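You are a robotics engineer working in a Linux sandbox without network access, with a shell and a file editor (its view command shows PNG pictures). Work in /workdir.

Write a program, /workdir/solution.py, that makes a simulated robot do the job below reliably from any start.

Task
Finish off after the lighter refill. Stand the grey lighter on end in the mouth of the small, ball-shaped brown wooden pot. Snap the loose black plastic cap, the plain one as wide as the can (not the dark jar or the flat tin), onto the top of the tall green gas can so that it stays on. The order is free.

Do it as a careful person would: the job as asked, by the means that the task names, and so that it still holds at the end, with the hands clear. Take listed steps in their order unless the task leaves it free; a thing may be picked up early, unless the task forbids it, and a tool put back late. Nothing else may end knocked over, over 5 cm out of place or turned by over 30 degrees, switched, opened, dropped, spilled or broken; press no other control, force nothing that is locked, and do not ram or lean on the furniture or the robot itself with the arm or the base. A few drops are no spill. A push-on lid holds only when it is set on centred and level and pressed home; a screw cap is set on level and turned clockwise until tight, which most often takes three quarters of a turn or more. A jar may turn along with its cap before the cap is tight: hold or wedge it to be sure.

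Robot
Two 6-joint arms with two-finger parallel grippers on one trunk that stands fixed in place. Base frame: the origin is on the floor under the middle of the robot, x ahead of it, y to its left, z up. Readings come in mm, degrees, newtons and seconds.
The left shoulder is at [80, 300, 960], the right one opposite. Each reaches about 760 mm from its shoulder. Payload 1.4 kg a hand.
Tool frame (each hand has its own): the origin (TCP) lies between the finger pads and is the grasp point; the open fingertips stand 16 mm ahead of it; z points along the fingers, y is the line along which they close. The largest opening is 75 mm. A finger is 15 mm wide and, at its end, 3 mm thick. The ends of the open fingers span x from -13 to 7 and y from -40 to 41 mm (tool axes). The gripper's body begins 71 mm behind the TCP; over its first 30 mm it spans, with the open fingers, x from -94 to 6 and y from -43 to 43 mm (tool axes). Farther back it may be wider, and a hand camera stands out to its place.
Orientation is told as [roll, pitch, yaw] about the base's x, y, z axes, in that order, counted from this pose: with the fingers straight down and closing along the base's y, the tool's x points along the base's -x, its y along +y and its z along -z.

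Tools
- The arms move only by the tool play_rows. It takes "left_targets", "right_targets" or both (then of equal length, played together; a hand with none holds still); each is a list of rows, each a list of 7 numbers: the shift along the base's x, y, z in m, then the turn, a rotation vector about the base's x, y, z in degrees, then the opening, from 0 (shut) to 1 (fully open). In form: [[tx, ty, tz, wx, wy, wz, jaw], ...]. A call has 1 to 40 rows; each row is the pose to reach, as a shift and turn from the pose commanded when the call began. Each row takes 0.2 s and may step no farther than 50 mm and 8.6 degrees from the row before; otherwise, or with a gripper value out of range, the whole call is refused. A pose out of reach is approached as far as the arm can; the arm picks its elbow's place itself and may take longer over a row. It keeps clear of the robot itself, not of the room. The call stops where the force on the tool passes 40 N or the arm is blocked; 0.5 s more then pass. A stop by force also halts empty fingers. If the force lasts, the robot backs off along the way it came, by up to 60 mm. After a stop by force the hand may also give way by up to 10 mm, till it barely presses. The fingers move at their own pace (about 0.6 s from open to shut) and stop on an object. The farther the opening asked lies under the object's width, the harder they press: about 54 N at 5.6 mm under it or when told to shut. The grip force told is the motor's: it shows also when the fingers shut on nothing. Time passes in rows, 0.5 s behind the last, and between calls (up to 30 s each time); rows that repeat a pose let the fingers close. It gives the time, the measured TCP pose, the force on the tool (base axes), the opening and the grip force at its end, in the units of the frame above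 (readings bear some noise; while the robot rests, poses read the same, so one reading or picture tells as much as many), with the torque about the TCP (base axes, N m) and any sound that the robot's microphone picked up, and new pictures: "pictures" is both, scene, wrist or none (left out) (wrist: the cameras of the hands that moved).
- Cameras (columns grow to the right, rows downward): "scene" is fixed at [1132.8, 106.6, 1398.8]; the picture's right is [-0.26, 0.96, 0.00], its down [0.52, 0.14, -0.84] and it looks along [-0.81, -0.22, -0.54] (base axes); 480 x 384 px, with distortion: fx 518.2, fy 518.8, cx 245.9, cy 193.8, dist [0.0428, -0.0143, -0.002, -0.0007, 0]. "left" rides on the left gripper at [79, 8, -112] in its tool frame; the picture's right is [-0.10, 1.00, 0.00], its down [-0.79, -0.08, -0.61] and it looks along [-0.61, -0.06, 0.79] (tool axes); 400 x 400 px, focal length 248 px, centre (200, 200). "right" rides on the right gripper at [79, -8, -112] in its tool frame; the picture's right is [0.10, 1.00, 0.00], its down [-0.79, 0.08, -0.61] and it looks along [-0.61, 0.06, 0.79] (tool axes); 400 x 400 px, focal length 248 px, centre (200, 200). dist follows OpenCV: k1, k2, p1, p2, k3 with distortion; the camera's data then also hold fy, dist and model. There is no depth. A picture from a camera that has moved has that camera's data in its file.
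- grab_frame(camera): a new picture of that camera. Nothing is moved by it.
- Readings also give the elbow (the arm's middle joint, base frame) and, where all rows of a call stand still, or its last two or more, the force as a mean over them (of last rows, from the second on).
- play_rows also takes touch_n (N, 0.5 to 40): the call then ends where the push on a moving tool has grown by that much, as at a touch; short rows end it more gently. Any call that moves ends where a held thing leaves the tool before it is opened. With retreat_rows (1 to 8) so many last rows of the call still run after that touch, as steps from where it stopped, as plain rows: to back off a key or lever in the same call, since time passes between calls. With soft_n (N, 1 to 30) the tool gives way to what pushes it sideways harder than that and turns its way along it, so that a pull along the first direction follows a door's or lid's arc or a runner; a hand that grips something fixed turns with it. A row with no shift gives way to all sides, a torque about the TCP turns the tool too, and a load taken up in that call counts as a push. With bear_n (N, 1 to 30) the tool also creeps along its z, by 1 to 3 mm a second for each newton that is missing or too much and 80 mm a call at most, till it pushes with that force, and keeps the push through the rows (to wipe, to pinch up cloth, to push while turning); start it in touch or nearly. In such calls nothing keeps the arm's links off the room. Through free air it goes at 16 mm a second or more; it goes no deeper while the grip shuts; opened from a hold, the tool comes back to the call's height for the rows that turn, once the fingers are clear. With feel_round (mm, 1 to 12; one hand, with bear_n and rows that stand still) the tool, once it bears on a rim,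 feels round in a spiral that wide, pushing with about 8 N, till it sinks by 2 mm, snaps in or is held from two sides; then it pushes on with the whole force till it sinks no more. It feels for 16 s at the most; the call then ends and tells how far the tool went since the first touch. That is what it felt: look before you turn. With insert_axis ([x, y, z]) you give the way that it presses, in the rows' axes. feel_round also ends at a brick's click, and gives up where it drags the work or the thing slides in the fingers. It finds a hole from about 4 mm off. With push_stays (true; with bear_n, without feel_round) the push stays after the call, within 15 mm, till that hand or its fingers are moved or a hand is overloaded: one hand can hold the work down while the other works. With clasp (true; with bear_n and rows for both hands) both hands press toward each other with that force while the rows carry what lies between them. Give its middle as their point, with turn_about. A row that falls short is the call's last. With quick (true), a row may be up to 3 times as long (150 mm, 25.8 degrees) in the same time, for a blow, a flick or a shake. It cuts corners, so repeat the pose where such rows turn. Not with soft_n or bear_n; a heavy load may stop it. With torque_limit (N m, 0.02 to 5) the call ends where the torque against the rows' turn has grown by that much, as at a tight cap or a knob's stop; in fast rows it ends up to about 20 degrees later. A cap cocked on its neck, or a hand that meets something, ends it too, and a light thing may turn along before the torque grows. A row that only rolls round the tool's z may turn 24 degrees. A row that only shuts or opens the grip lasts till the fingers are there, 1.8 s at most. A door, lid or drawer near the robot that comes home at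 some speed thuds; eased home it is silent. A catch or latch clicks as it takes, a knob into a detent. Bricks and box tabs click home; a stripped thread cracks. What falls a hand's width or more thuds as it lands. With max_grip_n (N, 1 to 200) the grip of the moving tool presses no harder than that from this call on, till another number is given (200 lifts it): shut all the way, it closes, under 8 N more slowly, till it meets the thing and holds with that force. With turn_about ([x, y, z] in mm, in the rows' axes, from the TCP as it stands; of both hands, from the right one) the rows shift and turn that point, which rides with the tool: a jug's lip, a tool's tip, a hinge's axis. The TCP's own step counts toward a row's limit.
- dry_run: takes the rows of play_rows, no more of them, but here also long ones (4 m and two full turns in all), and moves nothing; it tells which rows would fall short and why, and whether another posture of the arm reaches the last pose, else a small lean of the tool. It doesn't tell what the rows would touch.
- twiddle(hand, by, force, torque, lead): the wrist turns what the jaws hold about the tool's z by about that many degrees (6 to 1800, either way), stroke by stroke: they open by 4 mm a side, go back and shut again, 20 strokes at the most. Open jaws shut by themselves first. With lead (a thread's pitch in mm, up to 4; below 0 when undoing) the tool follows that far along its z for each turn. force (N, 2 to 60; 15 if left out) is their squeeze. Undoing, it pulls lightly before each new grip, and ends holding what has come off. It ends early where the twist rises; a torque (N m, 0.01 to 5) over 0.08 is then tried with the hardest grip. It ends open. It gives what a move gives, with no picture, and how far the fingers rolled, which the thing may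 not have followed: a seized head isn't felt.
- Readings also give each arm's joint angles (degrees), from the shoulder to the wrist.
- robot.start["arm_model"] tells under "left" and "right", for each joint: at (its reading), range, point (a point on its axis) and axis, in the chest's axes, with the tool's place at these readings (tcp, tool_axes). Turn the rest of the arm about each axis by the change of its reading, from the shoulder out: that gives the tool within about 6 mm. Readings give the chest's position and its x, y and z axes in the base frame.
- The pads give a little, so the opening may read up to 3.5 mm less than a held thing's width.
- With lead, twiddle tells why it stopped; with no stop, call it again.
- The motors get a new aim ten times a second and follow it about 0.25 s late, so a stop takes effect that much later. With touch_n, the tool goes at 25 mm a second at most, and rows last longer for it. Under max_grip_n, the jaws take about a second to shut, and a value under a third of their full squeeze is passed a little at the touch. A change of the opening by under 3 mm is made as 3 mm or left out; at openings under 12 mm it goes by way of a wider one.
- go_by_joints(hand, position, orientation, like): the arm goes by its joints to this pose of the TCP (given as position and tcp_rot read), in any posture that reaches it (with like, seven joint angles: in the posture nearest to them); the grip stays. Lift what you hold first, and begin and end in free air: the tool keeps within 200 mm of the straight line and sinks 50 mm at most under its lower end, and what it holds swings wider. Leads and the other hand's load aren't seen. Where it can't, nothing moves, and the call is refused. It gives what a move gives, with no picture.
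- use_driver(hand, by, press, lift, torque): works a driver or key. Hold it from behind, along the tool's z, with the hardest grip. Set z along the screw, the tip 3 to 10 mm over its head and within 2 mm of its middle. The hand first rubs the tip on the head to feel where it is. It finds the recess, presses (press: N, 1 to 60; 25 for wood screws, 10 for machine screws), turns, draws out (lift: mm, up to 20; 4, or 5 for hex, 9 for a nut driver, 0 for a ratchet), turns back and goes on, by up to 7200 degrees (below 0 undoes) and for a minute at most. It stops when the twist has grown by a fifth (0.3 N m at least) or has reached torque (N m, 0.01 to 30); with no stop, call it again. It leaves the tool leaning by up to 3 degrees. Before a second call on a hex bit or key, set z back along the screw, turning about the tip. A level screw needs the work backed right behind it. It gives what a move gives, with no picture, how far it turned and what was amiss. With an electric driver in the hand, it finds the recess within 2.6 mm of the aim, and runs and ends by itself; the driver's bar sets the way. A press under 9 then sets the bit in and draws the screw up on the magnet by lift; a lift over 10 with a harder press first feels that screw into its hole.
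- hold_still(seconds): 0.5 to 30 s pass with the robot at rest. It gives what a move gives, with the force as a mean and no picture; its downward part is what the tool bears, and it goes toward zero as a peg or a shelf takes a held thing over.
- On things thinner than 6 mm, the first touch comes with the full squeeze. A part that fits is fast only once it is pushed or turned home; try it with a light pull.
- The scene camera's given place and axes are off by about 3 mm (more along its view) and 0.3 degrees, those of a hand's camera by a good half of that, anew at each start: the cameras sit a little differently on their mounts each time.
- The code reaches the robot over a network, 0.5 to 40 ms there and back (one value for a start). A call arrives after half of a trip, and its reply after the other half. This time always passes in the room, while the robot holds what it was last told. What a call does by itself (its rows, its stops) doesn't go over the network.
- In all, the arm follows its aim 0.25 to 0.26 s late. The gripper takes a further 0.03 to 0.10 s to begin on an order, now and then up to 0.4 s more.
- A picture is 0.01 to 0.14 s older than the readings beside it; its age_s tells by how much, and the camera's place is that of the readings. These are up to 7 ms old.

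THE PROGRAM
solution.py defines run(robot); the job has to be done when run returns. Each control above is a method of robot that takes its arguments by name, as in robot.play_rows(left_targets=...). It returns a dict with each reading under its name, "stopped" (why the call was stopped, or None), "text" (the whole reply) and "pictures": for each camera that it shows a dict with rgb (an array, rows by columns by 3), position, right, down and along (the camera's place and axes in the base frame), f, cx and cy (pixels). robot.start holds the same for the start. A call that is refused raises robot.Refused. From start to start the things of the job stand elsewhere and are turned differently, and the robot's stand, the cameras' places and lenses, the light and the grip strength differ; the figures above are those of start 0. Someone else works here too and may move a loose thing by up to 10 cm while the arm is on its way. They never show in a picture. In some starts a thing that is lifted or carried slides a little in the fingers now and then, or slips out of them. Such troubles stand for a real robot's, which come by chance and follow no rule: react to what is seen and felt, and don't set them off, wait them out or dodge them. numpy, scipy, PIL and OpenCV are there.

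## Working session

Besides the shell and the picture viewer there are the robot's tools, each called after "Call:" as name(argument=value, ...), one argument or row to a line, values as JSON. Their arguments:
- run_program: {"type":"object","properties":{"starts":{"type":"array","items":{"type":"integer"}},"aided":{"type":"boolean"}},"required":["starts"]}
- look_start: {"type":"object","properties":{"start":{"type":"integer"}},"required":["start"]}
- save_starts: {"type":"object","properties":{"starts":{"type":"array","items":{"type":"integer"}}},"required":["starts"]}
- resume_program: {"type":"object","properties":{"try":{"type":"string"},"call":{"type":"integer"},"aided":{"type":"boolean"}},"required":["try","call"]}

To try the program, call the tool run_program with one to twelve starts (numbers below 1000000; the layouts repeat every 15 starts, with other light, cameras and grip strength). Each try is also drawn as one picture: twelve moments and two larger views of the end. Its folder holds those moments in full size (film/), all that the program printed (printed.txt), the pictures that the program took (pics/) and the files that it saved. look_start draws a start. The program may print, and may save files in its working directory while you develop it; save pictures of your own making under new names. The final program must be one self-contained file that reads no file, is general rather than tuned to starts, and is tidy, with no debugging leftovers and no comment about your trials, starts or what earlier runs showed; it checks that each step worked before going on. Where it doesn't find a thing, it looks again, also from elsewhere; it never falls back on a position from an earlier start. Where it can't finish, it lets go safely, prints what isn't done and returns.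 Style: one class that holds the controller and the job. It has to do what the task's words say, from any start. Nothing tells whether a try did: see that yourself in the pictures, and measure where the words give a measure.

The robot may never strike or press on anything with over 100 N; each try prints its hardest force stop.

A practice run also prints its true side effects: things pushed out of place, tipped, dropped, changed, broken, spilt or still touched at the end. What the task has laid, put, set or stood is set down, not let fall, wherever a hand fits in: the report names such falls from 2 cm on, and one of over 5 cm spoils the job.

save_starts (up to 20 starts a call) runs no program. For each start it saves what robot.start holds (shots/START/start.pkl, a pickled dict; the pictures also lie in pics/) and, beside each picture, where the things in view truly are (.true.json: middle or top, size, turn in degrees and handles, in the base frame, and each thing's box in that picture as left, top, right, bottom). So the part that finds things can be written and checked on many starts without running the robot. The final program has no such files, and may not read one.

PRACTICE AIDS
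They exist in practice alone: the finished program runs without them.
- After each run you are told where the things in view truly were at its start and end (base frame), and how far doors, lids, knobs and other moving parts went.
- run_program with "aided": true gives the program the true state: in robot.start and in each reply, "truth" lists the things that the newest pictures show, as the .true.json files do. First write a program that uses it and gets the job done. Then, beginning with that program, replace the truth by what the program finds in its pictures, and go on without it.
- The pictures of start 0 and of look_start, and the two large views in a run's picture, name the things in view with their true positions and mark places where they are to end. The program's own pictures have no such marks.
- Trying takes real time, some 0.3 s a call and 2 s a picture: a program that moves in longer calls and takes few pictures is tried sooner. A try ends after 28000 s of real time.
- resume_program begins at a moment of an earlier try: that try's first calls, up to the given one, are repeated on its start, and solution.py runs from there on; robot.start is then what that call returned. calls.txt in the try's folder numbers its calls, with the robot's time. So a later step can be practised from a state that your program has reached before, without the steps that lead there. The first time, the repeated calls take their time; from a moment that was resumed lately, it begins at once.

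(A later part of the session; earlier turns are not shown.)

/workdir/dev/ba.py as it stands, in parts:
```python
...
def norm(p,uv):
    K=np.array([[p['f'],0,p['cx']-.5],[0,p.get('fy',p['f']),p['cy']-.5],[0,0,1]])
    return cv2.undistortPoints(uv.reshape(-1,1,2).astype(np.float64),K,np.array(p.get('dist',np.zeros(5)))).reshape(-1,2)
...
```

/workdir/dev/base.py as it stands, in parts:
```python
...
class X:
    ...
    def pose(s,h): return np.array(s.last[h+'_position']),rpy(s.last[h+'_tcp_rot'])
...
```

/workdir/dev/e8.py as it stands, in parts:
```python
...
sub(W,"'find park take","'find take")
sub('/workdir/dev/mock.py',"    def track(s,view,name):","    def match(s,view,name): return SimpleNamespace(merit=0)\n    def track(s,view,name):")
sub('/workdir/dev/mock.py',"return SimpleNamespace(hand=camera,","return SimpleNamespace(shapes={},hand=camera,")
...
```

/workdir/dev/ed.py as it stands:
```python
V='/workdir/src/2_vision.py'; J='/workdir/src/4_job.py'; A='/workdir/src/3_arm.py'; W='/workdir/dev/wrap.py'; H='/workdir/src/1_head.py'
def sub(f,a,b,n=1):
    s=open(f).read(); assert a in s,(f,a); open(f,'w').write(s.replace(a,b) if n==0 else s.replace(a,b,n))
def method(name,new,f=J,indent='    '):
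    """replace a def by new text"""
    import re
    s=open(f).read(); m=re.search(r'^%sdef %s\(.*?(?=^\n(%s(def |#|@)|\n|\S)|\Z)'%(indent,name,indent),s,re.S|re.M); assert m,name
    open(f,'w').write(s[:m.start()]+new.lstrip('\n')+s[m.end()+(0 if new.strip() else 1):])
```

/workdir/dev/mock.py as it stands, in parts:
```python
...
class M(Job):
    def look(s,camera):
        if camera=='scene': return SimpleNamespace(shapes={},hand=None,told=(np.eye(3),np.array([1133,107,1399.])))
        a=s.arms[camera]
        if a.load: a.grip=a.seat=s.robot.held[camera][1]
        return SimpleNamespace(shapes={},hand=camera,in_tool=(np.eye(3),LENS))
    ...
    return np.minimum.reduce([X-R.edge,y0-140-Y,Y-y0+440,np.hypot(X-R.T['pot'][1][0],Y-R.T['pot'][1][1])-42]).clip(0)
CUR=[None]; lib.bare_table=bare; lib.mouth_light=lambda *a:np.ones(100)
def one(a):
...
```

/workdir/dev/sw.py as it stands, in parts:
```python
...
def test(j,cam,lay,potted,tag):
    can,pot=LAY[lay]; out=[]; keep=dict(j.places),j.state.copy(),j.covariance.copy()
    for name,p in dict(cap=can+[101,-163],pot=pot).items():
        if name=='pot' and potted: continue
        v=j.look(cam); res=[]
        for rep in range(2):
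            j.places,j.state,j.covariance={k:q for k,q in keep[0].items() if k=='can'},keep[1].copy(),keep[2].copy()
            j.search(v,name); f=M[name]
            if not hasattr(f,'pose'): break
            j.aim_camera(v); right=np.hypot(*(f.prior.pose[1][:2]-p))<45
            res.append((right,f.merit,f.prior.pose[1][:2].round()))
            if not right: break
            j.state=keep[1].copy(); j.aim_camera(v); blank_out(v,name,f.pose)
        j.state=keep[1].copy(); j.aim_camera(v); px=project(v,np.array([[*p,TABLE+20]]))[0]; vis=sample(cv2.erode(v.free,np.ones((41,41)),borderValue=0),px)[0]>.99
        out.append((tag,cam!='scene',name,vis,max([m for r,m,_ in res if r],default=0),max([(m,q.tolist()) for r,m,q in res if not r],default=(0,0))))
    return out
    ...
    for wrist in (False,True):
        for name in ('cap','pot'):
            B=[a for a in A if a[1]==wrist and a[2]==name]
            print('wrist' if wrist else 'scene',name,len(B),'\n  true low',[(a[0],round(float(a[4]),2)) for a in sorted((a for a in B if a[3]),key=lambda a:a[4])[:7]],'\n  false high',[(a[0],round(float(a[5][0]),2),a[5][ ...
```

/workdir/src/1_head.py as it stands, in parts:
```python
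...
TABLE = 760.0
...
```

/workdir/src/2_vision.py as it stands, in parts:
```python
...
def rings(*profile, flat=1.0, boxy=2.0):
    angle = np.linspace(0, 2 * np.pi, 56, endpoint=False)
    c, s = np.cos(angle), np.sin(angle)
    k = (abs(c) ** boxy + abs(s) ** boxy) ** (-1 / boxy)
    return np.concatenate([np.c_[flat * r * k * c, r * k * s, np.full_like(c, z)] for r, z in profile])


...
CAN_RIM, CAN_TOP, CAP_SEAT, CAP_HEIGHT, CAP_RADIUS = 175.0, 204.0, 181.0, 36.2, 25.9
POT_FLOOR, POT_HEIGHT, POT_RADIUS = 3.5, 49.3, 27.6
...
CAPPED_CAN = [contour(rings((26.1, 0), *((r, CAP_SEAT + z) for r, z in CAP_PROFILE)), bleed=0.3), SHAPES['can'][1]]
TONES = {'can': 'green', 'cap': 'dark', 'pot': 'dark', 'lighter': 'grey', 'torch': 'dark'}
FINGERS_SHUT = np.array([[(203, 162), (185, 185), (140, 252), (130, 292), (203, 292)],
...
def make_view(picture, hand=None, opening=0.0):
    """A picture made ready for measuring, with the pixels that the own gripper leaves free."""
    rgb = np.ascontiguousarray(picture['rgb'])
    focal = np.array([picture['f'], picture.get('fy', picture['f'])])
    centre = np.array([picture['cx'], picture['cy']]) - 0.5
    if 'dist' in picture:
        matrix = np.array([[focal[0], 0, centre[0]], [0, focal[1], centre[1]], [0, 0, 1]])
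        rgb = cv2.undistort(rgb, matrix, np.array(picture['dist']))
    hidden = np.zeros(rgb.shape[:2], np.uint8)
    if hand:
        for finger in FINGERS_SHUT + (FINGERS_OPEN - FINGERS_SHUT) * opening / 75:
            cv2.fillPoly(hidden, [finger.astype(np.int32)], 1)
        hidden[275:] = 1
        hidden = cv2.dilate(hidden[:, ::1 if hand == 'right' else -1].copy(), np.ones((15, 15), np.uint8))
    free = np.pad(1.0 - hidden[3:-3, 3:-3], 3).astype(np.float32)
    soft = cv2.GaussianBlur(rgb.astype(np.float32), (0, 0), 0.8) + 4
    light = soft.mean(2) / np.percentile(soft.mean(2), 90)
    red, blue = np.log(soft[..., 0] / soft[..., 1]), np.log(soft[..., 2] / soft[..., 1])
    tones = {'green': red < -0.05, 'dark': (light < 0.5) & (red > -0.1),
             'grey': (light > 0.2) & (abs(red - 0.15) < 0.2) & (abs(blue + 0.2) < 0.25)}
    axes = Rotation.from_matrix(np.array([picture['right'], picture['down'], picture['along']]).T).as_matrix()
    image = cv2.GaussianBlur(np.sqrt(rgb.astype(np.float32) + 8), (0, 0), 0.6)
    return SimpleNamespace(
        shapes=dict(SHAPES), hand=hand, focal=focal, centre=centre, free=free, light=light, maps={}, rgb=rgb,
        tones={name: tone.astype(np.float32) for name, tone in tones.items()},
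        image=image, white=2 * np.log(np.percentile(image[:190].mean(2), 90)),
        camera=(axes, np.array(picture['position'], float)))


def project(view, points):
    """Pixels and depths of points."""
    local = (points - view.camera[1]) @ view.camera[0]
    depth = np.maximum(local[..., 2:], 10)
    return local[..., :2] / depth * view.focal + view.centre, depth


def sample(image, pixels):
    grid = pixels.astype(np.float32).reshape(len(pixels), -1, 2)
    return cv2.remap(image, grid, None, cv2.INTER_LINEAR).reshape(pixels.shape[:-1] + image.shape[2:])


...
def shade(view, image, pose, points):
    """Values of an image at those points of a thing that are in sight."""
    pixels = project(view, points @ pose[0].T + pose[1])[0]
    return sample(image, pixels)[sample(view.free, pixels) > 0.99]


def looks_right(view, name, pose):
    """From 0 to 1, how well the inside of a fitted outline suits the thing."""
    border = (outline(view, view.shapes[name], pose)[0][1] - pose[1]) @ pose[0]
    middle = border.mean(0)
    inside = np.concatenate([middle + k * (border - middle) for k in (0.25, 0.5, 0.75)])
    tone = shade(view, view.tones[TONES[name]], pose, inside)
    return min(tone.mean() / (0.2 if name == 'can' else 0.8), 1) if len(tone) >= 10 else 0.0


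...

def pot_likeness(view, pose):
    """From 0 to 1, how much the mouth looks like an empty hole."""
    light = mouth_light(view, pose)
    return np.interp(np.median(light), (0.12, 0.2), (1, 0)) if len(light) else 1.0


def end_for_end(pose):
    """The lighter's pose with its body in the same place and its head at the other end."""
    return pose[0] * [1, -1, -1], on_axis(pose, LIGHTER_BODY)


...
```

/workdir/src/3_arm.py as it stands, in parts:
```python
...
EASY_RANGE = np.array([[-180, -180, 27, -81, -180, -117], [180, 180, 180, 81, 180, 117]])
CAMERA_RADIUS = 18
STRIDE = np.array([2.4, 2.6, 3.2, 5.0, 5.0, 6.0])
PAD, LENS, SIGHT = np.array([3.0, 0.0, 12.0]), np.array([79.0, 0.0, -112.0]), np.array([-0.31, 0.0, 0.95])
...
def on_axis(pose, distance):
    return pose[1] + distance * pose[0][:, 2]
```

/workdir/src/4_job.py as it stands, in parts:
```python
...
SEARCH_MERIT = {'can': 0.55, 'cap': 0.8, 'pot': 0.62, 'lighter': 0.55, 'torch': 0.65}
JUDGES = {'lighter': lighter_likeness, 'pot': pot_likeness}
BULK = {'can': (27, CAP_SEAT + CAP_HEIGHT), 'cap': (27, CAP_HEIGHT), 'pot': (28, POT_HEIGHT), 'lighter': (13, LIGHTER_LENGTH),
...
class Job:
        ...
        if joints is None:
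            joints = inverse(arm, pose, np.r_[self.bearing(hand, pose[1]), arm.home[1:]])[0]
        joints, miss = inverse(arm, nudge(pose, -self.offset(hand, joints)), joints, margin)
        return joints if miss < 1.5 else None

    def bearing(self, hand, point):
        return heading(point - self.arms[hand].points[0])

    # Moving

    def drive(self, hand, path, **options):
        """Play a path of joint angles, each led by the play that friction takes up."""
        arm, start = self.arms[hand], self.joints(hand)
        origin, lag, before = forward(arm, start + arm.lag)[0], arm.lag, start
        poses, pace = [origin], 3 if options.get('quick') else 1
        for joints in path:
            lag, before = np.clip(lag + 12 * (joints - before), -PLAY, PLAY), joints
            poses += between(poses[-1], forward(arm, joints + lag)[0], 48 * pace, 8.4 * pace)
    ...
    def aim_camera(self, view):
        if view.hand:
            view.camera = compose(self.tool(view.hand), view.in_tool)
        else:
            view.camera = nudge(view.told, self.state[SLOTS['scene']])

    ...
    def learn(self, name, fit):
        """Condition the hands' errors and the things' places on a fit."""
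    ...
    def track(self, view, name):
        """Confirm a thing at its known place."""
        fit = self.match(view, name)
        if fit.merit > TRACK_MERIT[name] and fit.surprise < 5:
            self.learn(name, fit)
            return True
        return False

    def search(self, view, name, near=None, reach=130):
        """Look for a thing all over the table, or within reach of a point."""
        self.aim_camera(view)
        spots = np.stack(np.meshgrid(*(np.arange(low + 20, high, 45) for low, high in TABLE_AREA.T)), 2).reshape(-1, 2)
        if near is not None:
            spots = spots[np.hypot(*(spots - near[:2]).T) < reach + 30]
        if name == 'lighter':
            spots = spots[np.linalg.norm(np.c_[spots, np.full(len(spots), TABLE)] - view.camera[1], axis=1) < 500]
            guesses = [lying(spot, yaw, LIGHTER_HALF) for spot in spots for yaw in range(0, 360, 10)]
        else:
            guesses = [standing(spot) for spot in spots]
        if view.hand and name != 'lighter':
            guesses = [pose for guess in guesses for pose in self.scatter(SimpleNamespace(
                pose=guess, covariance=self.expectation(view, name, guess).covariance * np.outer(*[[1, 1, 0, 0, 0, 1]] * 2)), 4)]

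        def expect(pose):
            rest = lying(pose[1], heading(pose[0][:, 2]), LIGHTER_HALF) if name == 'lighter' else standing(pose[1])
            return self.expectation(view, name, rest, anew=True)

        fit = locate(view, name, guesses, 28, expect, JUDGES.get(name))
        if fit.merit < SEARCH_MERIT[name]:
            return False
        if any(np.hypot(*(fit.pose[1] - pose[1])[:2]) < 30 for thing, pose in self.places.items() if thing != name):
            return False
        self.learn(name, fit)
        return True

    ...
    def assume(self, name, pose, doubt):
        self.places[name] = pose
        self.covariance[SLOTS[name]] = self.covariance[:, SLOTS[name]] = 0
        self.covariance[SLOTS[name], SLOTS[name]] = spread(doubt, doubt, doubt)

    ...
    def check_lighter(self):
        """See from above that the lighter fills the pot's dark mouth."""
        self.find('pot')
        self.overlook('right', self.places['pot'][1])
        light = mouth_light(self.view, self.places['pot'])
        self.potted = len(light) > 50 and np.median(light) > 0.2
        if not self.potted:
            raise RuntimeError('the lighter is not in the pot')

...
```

```bash
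cd /workdir && python3 - <<'E'
import sys; sys.path.insert(0,'dev')
from ed import *
method('mouth_light','''
def end_light(view, pose, height, wall, unseen):
    """The brightness in the middle of a thing's upper end as a share of that on its wall's near side."""
    eye = (view.camera[1] - on_axis(pose, height)) @ pose[0]
    end = shade(view, view.light, pose, rings(*((radius, height) for radius in (4, 8, 11))))
    side = shade(view, view.light, pose, wall[wall[:, :2] @ eye[:2] > 14 * np.hypot(*eye[:2])])
    seen = eye[2] > 0.37 * np.linalg.norm(eye) and len(end) > 50 and len(side) > 5
    return np.median(end) / np.median(side) if seen else unseen


def mouth_light(view, pose):
    return end_light(view, pose, POT_HEIGHT, rings((25, 36), (23, 41)), 0.0)
''',V,'')
method('pot_likeness','''
def pot_likeness(view, pose):
    """From 0 to 1, how much the mouth looks like an empty hole."""
    return np.interp(mouth_light(view, pose), (0.5, 0.8), (1, 0))


def cap_likeness(view, pose):
    """From 0 to 1, how much the upper end looks closed."""
    return np.interp(end_light(view, pose, CAP_HEIGHT, rings((25, 14), (25, 22)), 1.0), (0.6, 0.9), (0, 1))
''',V,'')
sub(V,"return min(tone.mean() / (0.2 if name == 'can' else 0.8), 1) if","return min(tone.mean() / {'can': 0.2, 'cap': 0.55}.get(name, 0.8), 1) if")
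sub(V,"'dark': (light < 0.5) & (red > -0.1),","'dark': (light < 0.5) & ((red > -0.1) | (blue > -0.1)),")
sub(J,"JUDGES = {'lighter': lighter_likeness, 'pot': pot_likeness}","JUDGES = {'lighter': lighter_likeness, 'pot': pot_likeness, 'cap': cap_likeness}")
sub(J,"""        light = mouth_light(self.view, self.places['pot'])
        self.potted = len(light) > 50 and np.median(light) > 0.2
""","""        self.potted = mouth_light(self.view, self.places['pot']) > 0.65
""")
sub(J,"""        if near is not None:
            spots =""","""        spots = spots[[self.in_reach(spot) for spot in spots]]
        if near is not None:
            spots =""")
sub(J,"""        if fit.merit < SEARCH_MERIT[name]:
            return False
""","""        if fit.merit < SEARCH_MERIT[name] or not self.in_reach(fit.pose[1]):
            return False
""")
sub(J,"""        self.learn(name, fit)
        return True

    def observe""","""        self.learn(name, fit)
        if name == 'torch':  # a plain rod's outline can slip along itself
            self.assume(name, self.places[name], 18)
        return True

    def observe""")
sub(J,"""    # Moving
""","""    def in_reach(self, point):
        return any(np.hypot(*(point[:2] - arm.points[0][:2])) < REACH for arm in self.arms.values())

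    # Moving
""")
sub(A,"CAMERA_RADIUS = 18\n","CAMERA_RADIUS, REACH = 18, 705\n")
s=open('dev/sw.py').read()
s=s.replace("""        j.state=keep[1].copy(); j.aim_camera(v); px=project(v,np.array([[*p,TABLE+20]]))[0]; vis=sample(cv2.erode(v.free,np.ones((41,41)),borderValue=0),px)[0]>.99
""","").replace("        v=j.look(cam); res=[]\n","""        v=j.look(cam); res=[]
        j.state=keep[1].copy(); j.aim_camera(v); px=project(v,np.array([[*p,TABLE+20]]))[0]; vis=sample(cv2.erode(v.free,np.ones((41,41)),borderValue=0),px)[0]>.99
""").replace("<45","<55").replace("""        if name=='pot' and potted: continue
""","""        if name=='pot' and 'pot' in keep[0]:
            j.state=keep[1].copy(); v=j.look(cam); j.aim_camera(v); x=mouth_light(v,keep[0]['pot'])
            if x: out.append((tag,cam!='scene','full' if potted else 'empty',True,x,(x,0)))
        if name=='pot' and potted: continue
""").replace("('cap','pot'):\n            B","('cap','pot','full','empty')[:2+2*wrist]:\n            B")
open('dev/sw.py','w').write(s)
sub('dev/mock.py',"lib.mouth_light=lambda *a:np.ones(100)","lib.mouth_light=lambda *a:1")
E
cd dev; OMP_NUM_THREADS=1 python3 sw.py; OMP_NUM_THREADS=1 python3 sc.py
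```

```text
scene cap 75 
  true low [(287, 0.74), (673, 0.8), (397, 0.8), (496, 0.85), (166, 0.85), (551, 0.85), (419, 0.86)] 
  false high [(507, 0.72, [497.0, 126.0]), (640, 0.69, [517.0, 123.0]), (265, 0.66, [506.0, 153.0]), (6, 0.65, [495.0, 105.0]), (166, 0.65, [492.0, 137.0])]
scene pot 75 
  true low [(331, 0.62), (474, 0.66), (629, 0.72), (320, 0.75), (408, 0.76), (12, 0.77), (662, 0.78)] 
  false high [(0, 0.57, [649.0, 92.0]), (166, 0.53, [608.0, -106.0]), (695, 0.5, [630.0, 95.0]), (221, 0.48, [605.0, 171.0]), (507, 0.45, [635.0, -116.0])]
wrist cap 104 
  true low [('026_start2002:7', 0.96), ('029_start734512:52', 0.96), ('029_start456787:54', 0.98), ('026_start2002:3', 0.98), ('026_start7027:63', 0.98), ('029_start734512:3', 0.98), ('026_start7027:3', 0.98)] 
  false high [('026_start6006:56', 0.84, [696.0, -207.0]), ('029_start203967:59', 0.79, [712.0, -157.0]), ('027_start404:3', 0.78, [511.0, 78.0]), ('027_start606:54', 0.75, [689.0, -201.0]), ('029_start47109:3', 0.75, [510.0, 131.0])]
wrist pot 58 
  true low [('026_start1001:5', 0.65), ('029_start734512:5', 0.73), ('026_start2002:9', 0.81), ('029_start120001:5', 0.82), ('029_start456787:5', 0.86), ('026_start7027:5', 0.86), ('027_start303:5', 0.88)] 
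  false high [('026_start5005:5', 0.63, [739.0, 231.0]), ('029_start310445:5', 0.59, [654.0, 99.0]), ('026_start8008:5', 0.57, [721.0, 183.0]), ('027_start505:3', 0.56, [630.0, 150.0]), ('029_start203967:3', 0.55, [642.0, 97.0])]
wrist full 32 
  true low [('027_start101:59', 0.87), ('029_start203967:56', 1.15), ('026_start3003:55', 1.17), ('027_start303:57', 1.26), ('026_start1001:60', 1.26), ('029_start203967:59', 1.35), ('026_start6006:56', 1.38)] 
  false high [('026_start1001:57', 1.83, 0), ('029_start877350:57', 1.77, 0), ('026_start5005:50', 1.7, 0), ('029_start734512:52', 1.68, 0), ('027_start101:56', 1.67, 0)]
wrist empty 27 
  true low [('029_start877350:5', 0.13), ('029_start515156:5', 0.13), ('026_start6006:5', 0.13), ('026_start5005:5', 0.14), ('027_start101:5', 0.14), ('029_start120001:5', 0.14), ('026_start3003:5', 0.14)] 
  false high [('029_start58213:5', 0.18, 0), ('026_start7027:5', 0.17, 0), ('029_start642094:7', 0.17, 0), ('029_start456787:5', 0.17, 0), ('029_start734512:5', 0.16, 0)]
0 [1133.  107. 1399.] ['torch miss 0.53 e250']
10 [ 897.  -40. 1622.] ['torch miss 0.46 e4']
100 [ 958. -189. 1542.] ['cap WRONG 0.99 [616.  -1.] e18']
133 [1175. -622. 1628.] ['torch miss 0.97 e36']
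210 [1041. -160. 1509.] ['torch miss 0.80 e1']
221 [1092.   47. 1416.] ['torch miss 0.51 e261']
265 [ 727. -624. 1379.] ['torch WRONG 0.86 [672.  51.] e28']
287 [1087.  249. 1393.] ['cap miss 0.73 e5']
375 [ 886. -374. 1545.] ['torch miss 0.97 e17']
397 [1018.  322. 1513.] ['cap miss 0.80 e4']
430 [ 950.  144. 1563.] ['torch miss 0.49 e263']
463 [1078. -236. 1430.] ['torch miss 0.94 e20']
540 [1143.   54. 1390.] ['torch miss 0.49 e264']
551 [ 965.  242. 1525.] ['torch miss 0.57 e288']
562 [ 812. -626. 1422.] ['torch WRONG 0.92 [665.  -0.] e26']
640 [ 870. -511. 1402.] ['torch WRONG 0.92 [672.  47.] e24']
673 [1338.  348. 1631.] ['cap miss 0.80 e8', 'torch miss 0.99 e29']
739 [ 927.  -22. 1549.] ['torch miss 0.41 e261']
75
```

```bash
cd /workdir && python3 - <<'E'
import sys; sys.path.insert(0,'dev')
from ed import *
sub(V,"np.interp(mouth_light(view, pose), (0.5, 0.8), (1, 0))","np.interp(mouth_light(view, pose), (0.6, 0.9), (1, 0))")
sub(V,"""(blue > -0.1)),
             'grey'""","""(blue > -0.1)),
             'brown': (light < 0.55) & (red > 0.08),
             'grey'""")
sub(V,"'pot': 'dark', 'lighter'","'pot': 'brown', 'lighter'")
sub(J,"spots = spots[[self.in_reach(spot) for spot in spots]]","spots = spots[[name == 'torch' or self.in_reach(spot) for spot in spots]]")
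sub(J,"or not self.in_reach(fit.pose[1]):","or name != 'torch' and not self.in_reach(fit.pose[1]):")
E
cd dev; OMP_NUM_THREADS=1 python3 sw.py | grep -A2 pot
```

```text
scene pot 75 
  true low [(629, 0.72), (320, 0.75), (408, 0.76), (12, 0.77), (662, 0.78), (254, 0.78), (640, 0.79)] 
  false high [(0, 0.57, [648.0, 95.0]), (100, 0.53, [412.0, 242.0]), (166, 0.53, [608.0, -106.0]), (595, 0.52, [407.0, 239.0]), (540, 0.51, [648.0, 92.0])]
--
wrist pot 58 
  true low [('026_start1001:5', 0.65), ('029_start734512:5', 0.76), ('026_start2002:9', 0.81), ('029_start120001:5', 0.82), ('029_start456787:5', 0.84), ('026_start7027:5', 0.86), ('027_start303:5', 0.88)] 
  false high [('027_start202:3', 0.6, [647.0, 107.0]), ('029_start310445:5', 0.57, [654.0, 99.0]), ('029_start47109:3', 0.56, [641.0, 101.0]), ('027_start606:3', 0.53, [643.0, 98.0]), ('029_start203967:3', 0.52, [642.0, 97.0])]
```

```bash
cd /workdir; cat src/1_head*; cat src/2_vision*
```

```text
"""Stand the lighter in the wooden pot and snap the cap onto the gas can.

Things are found by fitting the outlines of their known shapes to the pictures. Every fit also
corrects an estimate of how far each hand truly is from its readings, so that the last look before
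a grasp or a placing gives the thing's place relative to the fingers. Units: mm, degrees, newtons.
"""
import contextlib
import itertools
from types import SimpleNamespace

import cv2
import numpy as np
from scipy.linalg import block_diag
from scipy.spatial.transform import Rotation

TABLE = 760.0
TABLE_AREA = np.array([[400.0, -460.0], [840.0, 300.0]])
LAMP = np.array([385.0, 340.0])  # the desk lamp stands beyond this corner
UP = np.array([0.0, 0.0, 1.0])
DOWNWARD = np.diag([-1.0, 1.0, -1.0])
HANDS = ('left', 'right')


# Geometry

def turn(vector):
    return Rotation.from_rotvec(vector, degrees=True).as_matrix()


def turn_between(start, end):
    return Rotation.from_matrix(end @ start.T).as_rotvec(degrees=True)


def attitude(yaw, pitch, lean=0.0):
    """Tool axes with the fingers raised by pitch from straight down towards the heading yaw."""
    return turn([0, 0, yaw]) @ turn([lean, 0, 0]) @ turn([0, -pitch, 0]) @ DOWNWARD


def heading(vector):
    return np.degrees(np.arctan2(vector[1], vector[0]))


def along(yaw):
    return turn([0, 0, yaw])[:, 0]


def wrap(angle):
    return (angle + 180) % 360 - 180


def compose(outer, inner):
    return outer[0] @ inner[0], outer[0] @ inner[1] + outer[1]


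def invert(pose):
    return pose[0].T, -pose[0].T @ pose[1]


def nudge(pose, twist):
    return turn(twist[:3]) @ pose[0], pose[1] + twist[3:]


def twist_between(start, end):
    return np.r_[turn_between(start[0], end[0]), end[1] - start[1]]


def spread(*sigmas):
    return np.diag(np.square(sigmas, dtype=float))


# Shapes. Each has its origin in the middle of its foot and its z along its axis.

def rings(*profile, flat=1.0, boxy=2.0):
    angle = np.linspace(0, 2 * np.pi, 56, endpoint=False)
    c, s = np.cos(angle), np.sin(angle)
    k = (abs(c) ** boxy + abs(s) ** boxy) ** (-1 / boxy)
    return np.concatenate([np.c_[flat * r * k * c, r * k * s, np.full_like(c, z)] for r, z in profile])


def contour(points, contrast='any', seen='always', bleed=0.3):
    """The hull of the points is an edge; a bright side bleeds over it by some tenths of a pixel."""
    return SimpleNamespace(points=points, contrast=contrast, seen=seen, bleed=bleed)


CONTRASTS = {'any': None, 'dark inside': np.array([0.58, 0.58, 0.58]), 'green outside': np.array([-1.2, 0.9, 0.3])}
OVAL = dict(flat=0.555, boxy=2.33)
CAN_RIM, CAN_TOP, CAP_SEAT, CAP_HEIGHT, CAP_RADIUS = 175.0, 204.0, 181.0, 36.2, 25.9
POT_FLOOR, POT_HEIGHT, POT_RADIUS = 3.5, 49.3, 27.6
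LIGHTER_BODY, LIGHTER_LENGTH, LIGHTER_HALF = 69.1, 80.5, 6.9
CAP_PROFILE = [(CAP_RADIUS, 0), (CAP_RADIUS, 34.4), (24.0, CAP_HEIGHT)]
BALL = [(np.sqrt(POT_RADIUS ** 2 - (0.94 * (z - 26.4)) ** 2), z) for z in np.linspace(0, POT_HEIGHT, 13)]
SHAPES = {
    'can': [contour(rings((26.1, 0), (26.2, 177), (16.3, 191)), bleed=0.25),
            contour(rings((26.1, CAN_RIM)), 'green outside', 'near side', 0.0)],
    'cap': [contour(rings(*CAP_PROFILE), 'dark inside', bleed=0.45)],
    'pot': [contour(rings(*BALL), 'dark inside'),
            contour(rings((17.1, POT_HEIGHT)), 'dark inside', 'from above')],
    'lighter': [contour(rings((12.4, 0), (12.4, LIGHTER_BODY), **OVAL), bleed=0.1),
                contour(rings((12.4, 0), **OVAL), 'dark inside', 'from below', 0.1)],
    'torch': [contour(rings((10.0, 0), (10.0, 115.0)), 'dark inside')],
}
CAPPED_CAN = [contour(rings((26.1, 0), *((r, CAP_SEAT + z) for r, z in CAP_PROFILE)), bleed=0.3), SHAPES['can'][1]]
TONES = {'can': 'green', 'cap': 'dark', 'pot': 'brown', 'lighter': 'grey', 'torch': 'dark'}
FINGERS_SHUT = np.array([[(203, 162), (185, 185), (140, 252), (130, 292), (203, 292)],
                         [(203, 162), (222, 190), (272, 265), (275, 292), (203, 292)]])
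FINGERS_OPEN = np.array([[(136, 156), (110, 182), (35, 240), (0, 285), (128, 285)],
                         [(270, 168), (290, 193), (372, 265), (385, 285), (262, 314)]])
FINGERTIP = np.array([(6, 0, 16), (6, 2.65, 16), (-4, -0.1, 16), (6, 11.4, -30), (-44, -1.1, -27)])
MARGIN = 100


# Vision

def make_view(picture, hand=None, opening=0.0):
    """A picture made ready for measuring, with the pixels that the own gripper leaves free."""
    rgb = np.ascontiguousarray(picture['rgb'])
    focal = np.array([picture['f'], picture.get('fy', picture['f'])])
    centre = np.array([picture['cx'], picture['cy']]) - 0.5
    if 'dist' in picture:
        matrix = np.array([[focal[0], 0, centre[0]], [0, focal[1], centre[1]], [0, 0, 1]])
        rgb = cv2.undistort(rgb, matrix, np.array(picture['dist']))
    hidden = np.zeros(rgb.shape[:2], np.uint8)
    if hand:
        for finger in FINGERS_SHUT + (FINGERS_OPEN - FINGERS_SHUT) * opening / 75:
            cv2.fillPoly(hidden, [finger.astype(np.int32)], 1)
        hidden[275:] = 1
        hidden = cv2.dilate(hidden[:, ::1 if hand == 'right' else -1].copy(), np.ones((15, 15), np.uint8))
    free = np.pad(1.0 - hidden[3:-3, 3:-3], 3).astype(np.float32)
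    soft = cv2.GaussianBlur(rgb.astype(np.float32), (0, 0), 0.8) + 4
    light = soft.mean(2) / np.percentile(soft.mean(2), 90)
    red, blue = np.log(soft[..., 0] / soft[..., 1]), np.log(soft[..., 2] / soft[..., 1])
    tones = {'green': red < -0.05, 'dark': (light < 0.5) & ((red > -0.1) | (blue > -0.1)),
             'brown': (light < 0.55) & (red > 0.08),
             'grey': (light > 0.2) & (abs(red - 0.15) < 0.2) & (abs(blue + 0.2) < 0.25)}
    axes = Rotation.from_matrix(np.array([picture['right'], picture['down'], picture['along']]).T).as_matrix()
    image = cv2.GaussianBlur(np.sqrt(rgb.astype(np.float32) + 8), (0, 0), 0.6)
    return SimpleNamespace(
        shapes=dict(SHAPES), hand=hand, focal=focal, centre=centre, free=free, light=light, maps={}, rgb=rgb,
        tones={name: tone.astype(np.float32) for name, tone in tones.items()},
        image=image, white=2 * np.log(np.percentile(image[:190].mean(2), 90)),
        camera=(axes, np.array(picture['position'], float)))


def project(view, points):
    """Pixels and depths of points."""
    local = (points - view.camera[1]) @ view.camera[0]
    depth = np.maximum(local[..., 2:], 10)
    return local[..., :2] / depth * view.focal + view.centre, depth


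def sample(image, pixels):
    grid = pixels.astype(np.float32).reshape(len(pixels), -1, 2)
    return cv2.remap(image, grid, None, cv2.INTER_LINEAR).reshape(pixels.shape[:-1] + image.shape[2:])


def outline(view, shape, pose, most=160):
    """Points along the shape's visible edges, with their outward normals in the picture."""
    axes, origin = pose
    eye = (view.camera[1] - origin) @ axes
    found = []
    for part in shape:
        slope = (eye[2] - part.points[0, 2]) / np.linalg.norm(eye)
        if part.seen == 'from above' and slope < 0.1 or part.seen == 'from below' and slope > -0.1:
            continue
        pixels, depth = project(view, part.points @ axes.T + origin)
        hull = cv2.convexHull(pixels.astype(np.float32), returnPoints=False)[:, 0]
        after = np.roll(hull, -1)
        side = pixels[after] - pixels[hull]
        length = np.hypot(*side.T) + 1e-9
        ends = np.cumsum(length)
        marks = np.arange(0, ends[-1], max(2.5, ends[-1] / most))
        i = np.searchsorted(ends, marks)
        share = ((ends[i] - marks) / length[i])[:, None]
        first, second = share / depth[hull[i]], (1 - share) / depth[after[i]]
        points = (part.points[hull[i]] * first + part.points[after[i]] * second) / (first + second)
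        normals = side[i, ::-1] * [1, -1] / length[i, None]
        keep = (points[:, :2] * (eye - points)[:, :2]).sum(1) > 0 if part.seen == 'near side' else slice(None)
        if len(points[keep]):
            found.append((part, points[keep] @ axes.T + origin, normals[keep]))
    return found


def find_edges(view, part, pixels, normals, reach):
    """Offset to the likeliest edge along each normal, and how clear that edge is."""
    steps = np.arange(-reach - 1, reach + 1.01, 0.5)
    across = np.array([-1, 0, 1])[:, None, None] * (normals[:, ::-1] * [1, -1])
    profile = sample(view.image, pixels[:, None] + steps[:, None] * normals[:, None] + across[:, :, None]).mean(0)
    change, steps = profile[:, 2:] - profile[:, :-2], steps[2:-2]
    contrast = CONTRASTS[part.contrast]
    strength = np.linalg.norm(change, axis=2) if contrast is None else np.maximum(change @ contrast, 0)
    before, here, behind = strength[:, :-2], strength[:, 1:-1], strength[:, 2:]
    merit = (here > before) * (here >= behind) * here / (here + 1) * np.exp(-0.5 * (steps / reach) ** 2)
    rows, best = np.arange(len(merit)), merit.argmax(1)
    a, b, c = before[rows, best], here[rows, best], behind[rows, best]
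    offset = steps[best] + 0.25 * np.clip((a - c) / np.minimum(a - 2 * b + c, -1e-6), -1, 1)
    return offset + part.bleed, b * b / (b * b + 0.25 ** 2) * (merit.max(1) > 0)


def fit_outline(view, shape, pose, prior, covariance):
    """Pull the shape from the pose onto the picture's edges, held by a Gaussian prior on its twist."""
    stiffness = np.linalg.inv(covariance)
    for reach in (5, 4, 3, 2.5, 2, 1.5, 1.5):
        slopes, offsets, clarity, free = [], [], [], []
        for part, points, normals in outline(view, shape, pose):
            pixels, depth = project(view, points)
            lateral = normals * view.focal / depth
            inward = -(normals * (pixels - view.centre)).sum(1) / depth[:, 0]
            push = np.c_[lateral, inward] @ view.camera[0].T
            slopes.append(np.c_[np.radians(np.cross(points - pose[1], push)), push])
            offset, clear = find_edges(view, part, pixels, normals, reach)
            free.append(sample(view.free, pixels) > 0.99)
            offsets.append(offset)
            clarity.append(clear * free[-1])
        slopes, offsets, clarity, free = map(np.concatenate, (slopes, offsets, clarity, free))
        pull, step = stiffness @ twist_between(pose, prior), np.zeros(6)
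        for _ in range(4):
            weight = clarity / (1 + (2.5 * (offsets - slopes @ step) / reach) ** 2) ** 2
            information = slopes.T @ (slopes * weight[:, None]) + stiffness
            step = np.linalg.solve(information, slopes.T @ (weight * offsets) + pull)
        pose = nudge(pose, step)
    twist = twist_between(prior, pose)
    match = (clarity * (abs(offsets - slopes @ step) < 0.9)).sum() / max(free.sum(), 30)
    return SimpleNamespace(pose=pose, twist=twist, covariance=np.linalg.inv(information), match=match,
                           shown=free.mean(), surprise=np.sqrt(twist @ stiffness @ twist))


def response_maps(view, kind):
    """Padded maps of a tone, or of how well each pixel suits an edge in each of 16 directions."""
    if kind not in view.maps:
        if kind in view.tones:
            maps = view.tones[kind][None]
        else:
            smooth = cv2.GaussianBlur(view.image, (0, 0), 1.0)
            slope = np.stack([cv2.Sobel(smooth, cv2.CV_32F, *order) / 8 for order in ((1, 0), (0, 1))], 2)
            if CONTRASTS[kind] is None:
                strongest = np.square(slope).sum(2, keepdims=True).argmax(3)[..., None]
                slope = np.take_along_axis(slope, strongest, 3)[..., 0] * 1.7
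            else:
                slope = slope @ CONTRASTS[kind]
            slope = slope / np.sqrt(np.square(slope).sum(2, keepdims=True) + 0.2 ** 2)
            angle = np.arange(16) * np.pi / 8
            maps = np.tensordot(np.c_[np.cos(angle), np.sin(angle)], slope, (1, 2)).astype(np.float32)
            maps = abs(maps) if CONTRASTS[kind] is None else np.maximum(maps, 0)
            maps = np.square(np.square(maps))
        maps = maps * view.free + 0.3 * (1 - view.free)
        view.maps[kind] = np.pad(maps, ((0, 0), (MARGIN,) * 2, (MARGIN,) * 2), constant_values=0.3)
    return view.maps[kind]


def slide(view, name, pose, window):
    """The best score of the shape slid about the picture by up to window pixels, and its pose there."""
    parts = outline(view, view.shapes[name], pose, most=36)
    steps = np.arange(-window, window + 1, 2)
    width = view.free.shape[1] + 2 * MARGIN
    shifts = (steps[:, None] * width + steps).ravel()

    def total(kind, layers, pixels):
        maps = response_maps(view, kind)
        column, row = np.clip(pixels.round() + MARGIN, window, np.array(maps.shape[:0:-1]) - window - 1).astype(int).T
        return maps.ravel()[((layers * maps.shape[1] + row) * width + column)[:, None] + shifts].sum(0)

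    score = count = 0
    for part, points, normals in parts:
        pixels = project(view, points)[0]
        weight = np.hypot(*np.diff(pixels, axis=0).T).sum() / len(pixels) + 1e-6
        layers = np.round(np.arctan2(normals[:, 1], normals[:, 0]) * 8 / np.pi).astype(int) % 16
        score, count = score + weight * total(part.contrast, layers, pixels), count + weight * len(pixels)
    border = parts[0][1][::2]
    inside = project(view, 0.55 * border + 0.45 * border.mean(0))[0]
    score = score / count * (0.4 + 0.6 * total(TONES[name], 0, inside) / len(inside))
    row, column = divmod(score.argmax(), len(steps))
    depth = project(view, border.mean(0))[1]
    shift = view.camera[0][:, :2] @ (np.array([steps[column], steps[row]]) / view.focal * depth)
    return score.max(), (pose[0], pose[1] + shift)


def shade(view, image, pose, points):
    """Values of an image at those points of a thing that are in sight."""
    pixels = project(view, points @ pose[0].T + pose[1])[0]
    return sample(image, pixels)[sample(view.free, pixels) > 0.99]


def looks_right(view, name, pose):
    """From 0 to 1, how well the inside of a fitted outline suits the thing."""
    border = (outline(view, view.shapes[name], pose)[0][1] - pose[1]) @ pose[0]
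    middle = border.mean(0)
    inside = np.concatenate([middle + k * (border - middle) for k in (0.25, 0.5, 0.75)])
    tone = shade(view, view.tones[TONES[name]], pose, inside)
    return min(tone.mean() / {'can': 0.2, 'cap': 0.55}.get(name, 0.8), 1) if len(tone) >= 10 else 0.0


def end_light(view, pose, height, wall, unseen):
    """The brightness in the middle of a thing's upper end as a share of that on its wall's near side."""
    eye = (view.camera[1] - on_axis(pose, height)) @ pose[0]
    end = shade(view, view.light, pose, rings(*((radius, height) for radius in (4, 8, 11))))
    side = shade(view, view.light, pose, wall[wall[:, :2] @ eye[:2] > 14 * np.hypot(*eye[:2])])
    seen = eye[2] > 0.37 * np.linalg.norm(eye) and len(end) > 50 and len(side) > 5
    return np.median(end) / np.median(side) if seen else unseen


def mouth_light(view, pose):
    return end_light(view, pose, POT_HEIGHT, rings((25, 36), (23, 41)), 0.0)


def pot_likeness(view, pose):
    """From 0 to 1, how much the mouth looks like an empty hole."""
    return np.interp(mouth_light(view, pose), (0.6, 0.9), (1, 0))


def cap_likeness(view, pose):
    """From 0 to 1, how much the upper end looks closed."""
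    return np.interp(end_light(view, pose, CAP_HEIGHT, rings((25, 14), (25, 22)), 1.0), (0.6, 0.9), (0, 1))


def end_for_end(pose):
    """The lighter's pose with its body in the same place and its head at the other end."""
    return pose[0] * [1, -1, -1], on_axis(pose, LIGHTER_BODY)


def lighter_likeness(view, pose):
    """From 0 to 1, how well a face shows a plain grey body with a label, a distinct foot and a head
    with a black lever beside a bright shield."""
    zs, ys = np.arange(-9, 80, 2.0), np.linspace(-10, 10, 11)
    top = np.sign((view.camera[1] - pose[1]) @ pose[0][:, 0])
    face = np.stack([np.full((len(zs), len(ys)), 4 * top), *np.meshgrid(ys, zs)], 2)
    pixels = project(view, face @ pose[0].T + pose[1])[0]
    if sample(view.free, pixels).min() < 0.99:
        return 0.0
    colour = 2 * np.log(sample(view.image, pixels))
    head, colour = colour[zs > 68].mean(2), colour[:, 1:-1]
    plain = colour[(abs(zs - 12) < 6) | (abs(zs - 59) < 7)]
    body = plain.mean(0)
    red, green, blue = body.mean(0)
    foot = np.linalg.norm(colour[zs < 4] - colour[abs(zs - 7) < 3].mean(0), axis=2)
    label = (colour[abs(zs - 35) < 15] - body)[:, 2:-2].mean(2)
    cues = [((plain - body).std(), (0.14, 0.25), (1, 0.2)),
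            (np.ptp(body.mean(1)), (0.5, 0.8), (1, 0.5)),
            (np.hypot(red - green - 0.19, blue - green + 0.25), (0.12, 0.25), (1, 0.3)),
            (body.mean() - view.white, (-1.2, -0.9, -0.15, 0), (0.3, 1, 1, 0.5)),
            (np.sqrt(np.square(label).mean()), (0.03, 0.08), (0.75, 1)),
            (np.median(foot.max(0)), (0.15, 0.5), (0.3, 1)),
            (np.ptp(head), (0.4, 1.1), (0.4, 1)),
            (head.max() - body.mean(), (0, 0.3), (0.6, 1)),
            (abs(head - head[:, ::-1])[1:-1].mean(), (0.1, 0.5), (0.8, 1))]
    return np.prod([np.interp(*cue) for cue in cues])


def locate(view, name, guesses, window, expect, judge=None):
    """The best fit of a thing from the most promising guessed poses; expect gives a guess its prior."""
    def rated(pose):
        prior = expect(pose)
        fit = fit_outline(view, view.shapes[name], pose, prior.pose, prior.covariance)
        fit.prior = prior
        fit.merit = fit.match * looks_right(view, name, fit.pose) * np.interp(fit.shown, (0.15, 0.4), (0, 1))
        fit.merit *= np.interp(fit.surprise, (3.5, 7), (1, 0.4)) * (judge(view, fit.pose) if judge else 1)
        return fit

    ranked = []
    for pose in guesses:
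        pixels, depth = project(view, SHAPES[name][0].points[::14] @ pose[0].T + pose[1])
        beyond = np.maximum(-pixels, pixels - view.free.shape[::-1]).max(1)
        if depth.min() > 15 and beyond.min() < 0:
            pixel_window = int(np.clip(window * view.focal[0] / depth.mean(), 4, MARGIN // 2))
            ranked.append(slide(view, name, pose, pixel_window // 2 * 2))
    ranked.sort(key=lambda entry: -entry[0])
    fits, tried = [], []
    for _, pose in ranked:
        if len(fits) < max(12, len(guesses) // 100) and sum(np.linalg.norm(pose[1] - place) < 25 for place in tried) < 4:
            tried.append(pose[1])
            fits.append(rated(pose))
    if judge is lighter_likeness:
        for fit in sorted(fits, key=lambda fit: -fit.match)[:8]:
            fits += [rated((pose[0], on_axis(pose, z))) for pose in (fit.pose, end_for_end(fit.pose)) for z in (-8, 0, 8)]
    return max(fits, key=lambda fit: fit.merit, default=SimpleNamespace(merit=0.0, shown=0.0))


def blank_out(view, name, pose):
    """Keep the pixels of a thing out of all further fits in a view."""
    pixels = project(view, view.shapes[name][0].points @ pose[0].T + pose[1])[0]
    cover = cv2.fillConvexPoly(np.zeros_like(view.free), cv2.convexHull(pixels.astype(np.int32)), 1)
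    view.free, view.maps = view.free * (1 - cv2.dilate(cover, np.ones((7, 7)))), {}


def measure_mount(picture, camera, opening):
    """Where the open fingertips appear in the tool frame, seen by a camera at its told place in it."""
    view = make_view(picture)
    view.camera, view.free[192:] = camera, 0
    shape = [contour((FINGERTIP + [0, opening / 2, 0]) * [1, side, 1], 'dark inside') for side in (-1, 1)]
    prior, covariance = (np.eye(3), np.zeros(3)), spread(0.15, 0.15, 0.15, 1.8, 1.8, 1.8)
    starts = [(np.eye(3), camera[0] @ [x, y, 0]) for x in (-2.5, 0, 2.5) for y in (-2.5, 0, 2.5)]
    return max((fit_outline(view, shape, pose, prior, covariance) for pose in starts), key=lambda fit: fit.match)


def bare_table(view, xs, ys):
    """For each point of a grid on the table, its distance from the border of the widest plain patch."""
    pixels = project(view, np.stack([*np.meshgrid(xs, ys, indexing='ij'), np.full((len(xs), len(ys)), TABLE)], 2))[0]
    smooth = cv2.GaussianBlur(view.image, (0, 0), 1.5)
    slope = np.hypot(*(cv2.Sobel(smooth, cv2.CV_32F, *order) / 8 for order in ((1, 0), (0, 1)))).max(2)
    plain = np.pad((sample(slope, pixels) < 0.07) & (sample(view.free, pixels) > 0.99), 1)
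    count, labels = cv2.connectedComponents(plain.astype(np.uint8), connectivity=4)
    weight = np.bincount(labels.ravel(), np.pad(sample(view.light, pixels), 1).ravel() ** 3 * plain.ravel(), count)
    patch = (plain & (labels == weight.argmax())).astype(np.uint8)
    return cv2.distanceTransform(patch, cv2.DIST_L2, 5)[1:-1, 1:-1] * (xs[1] - xs[0])
```

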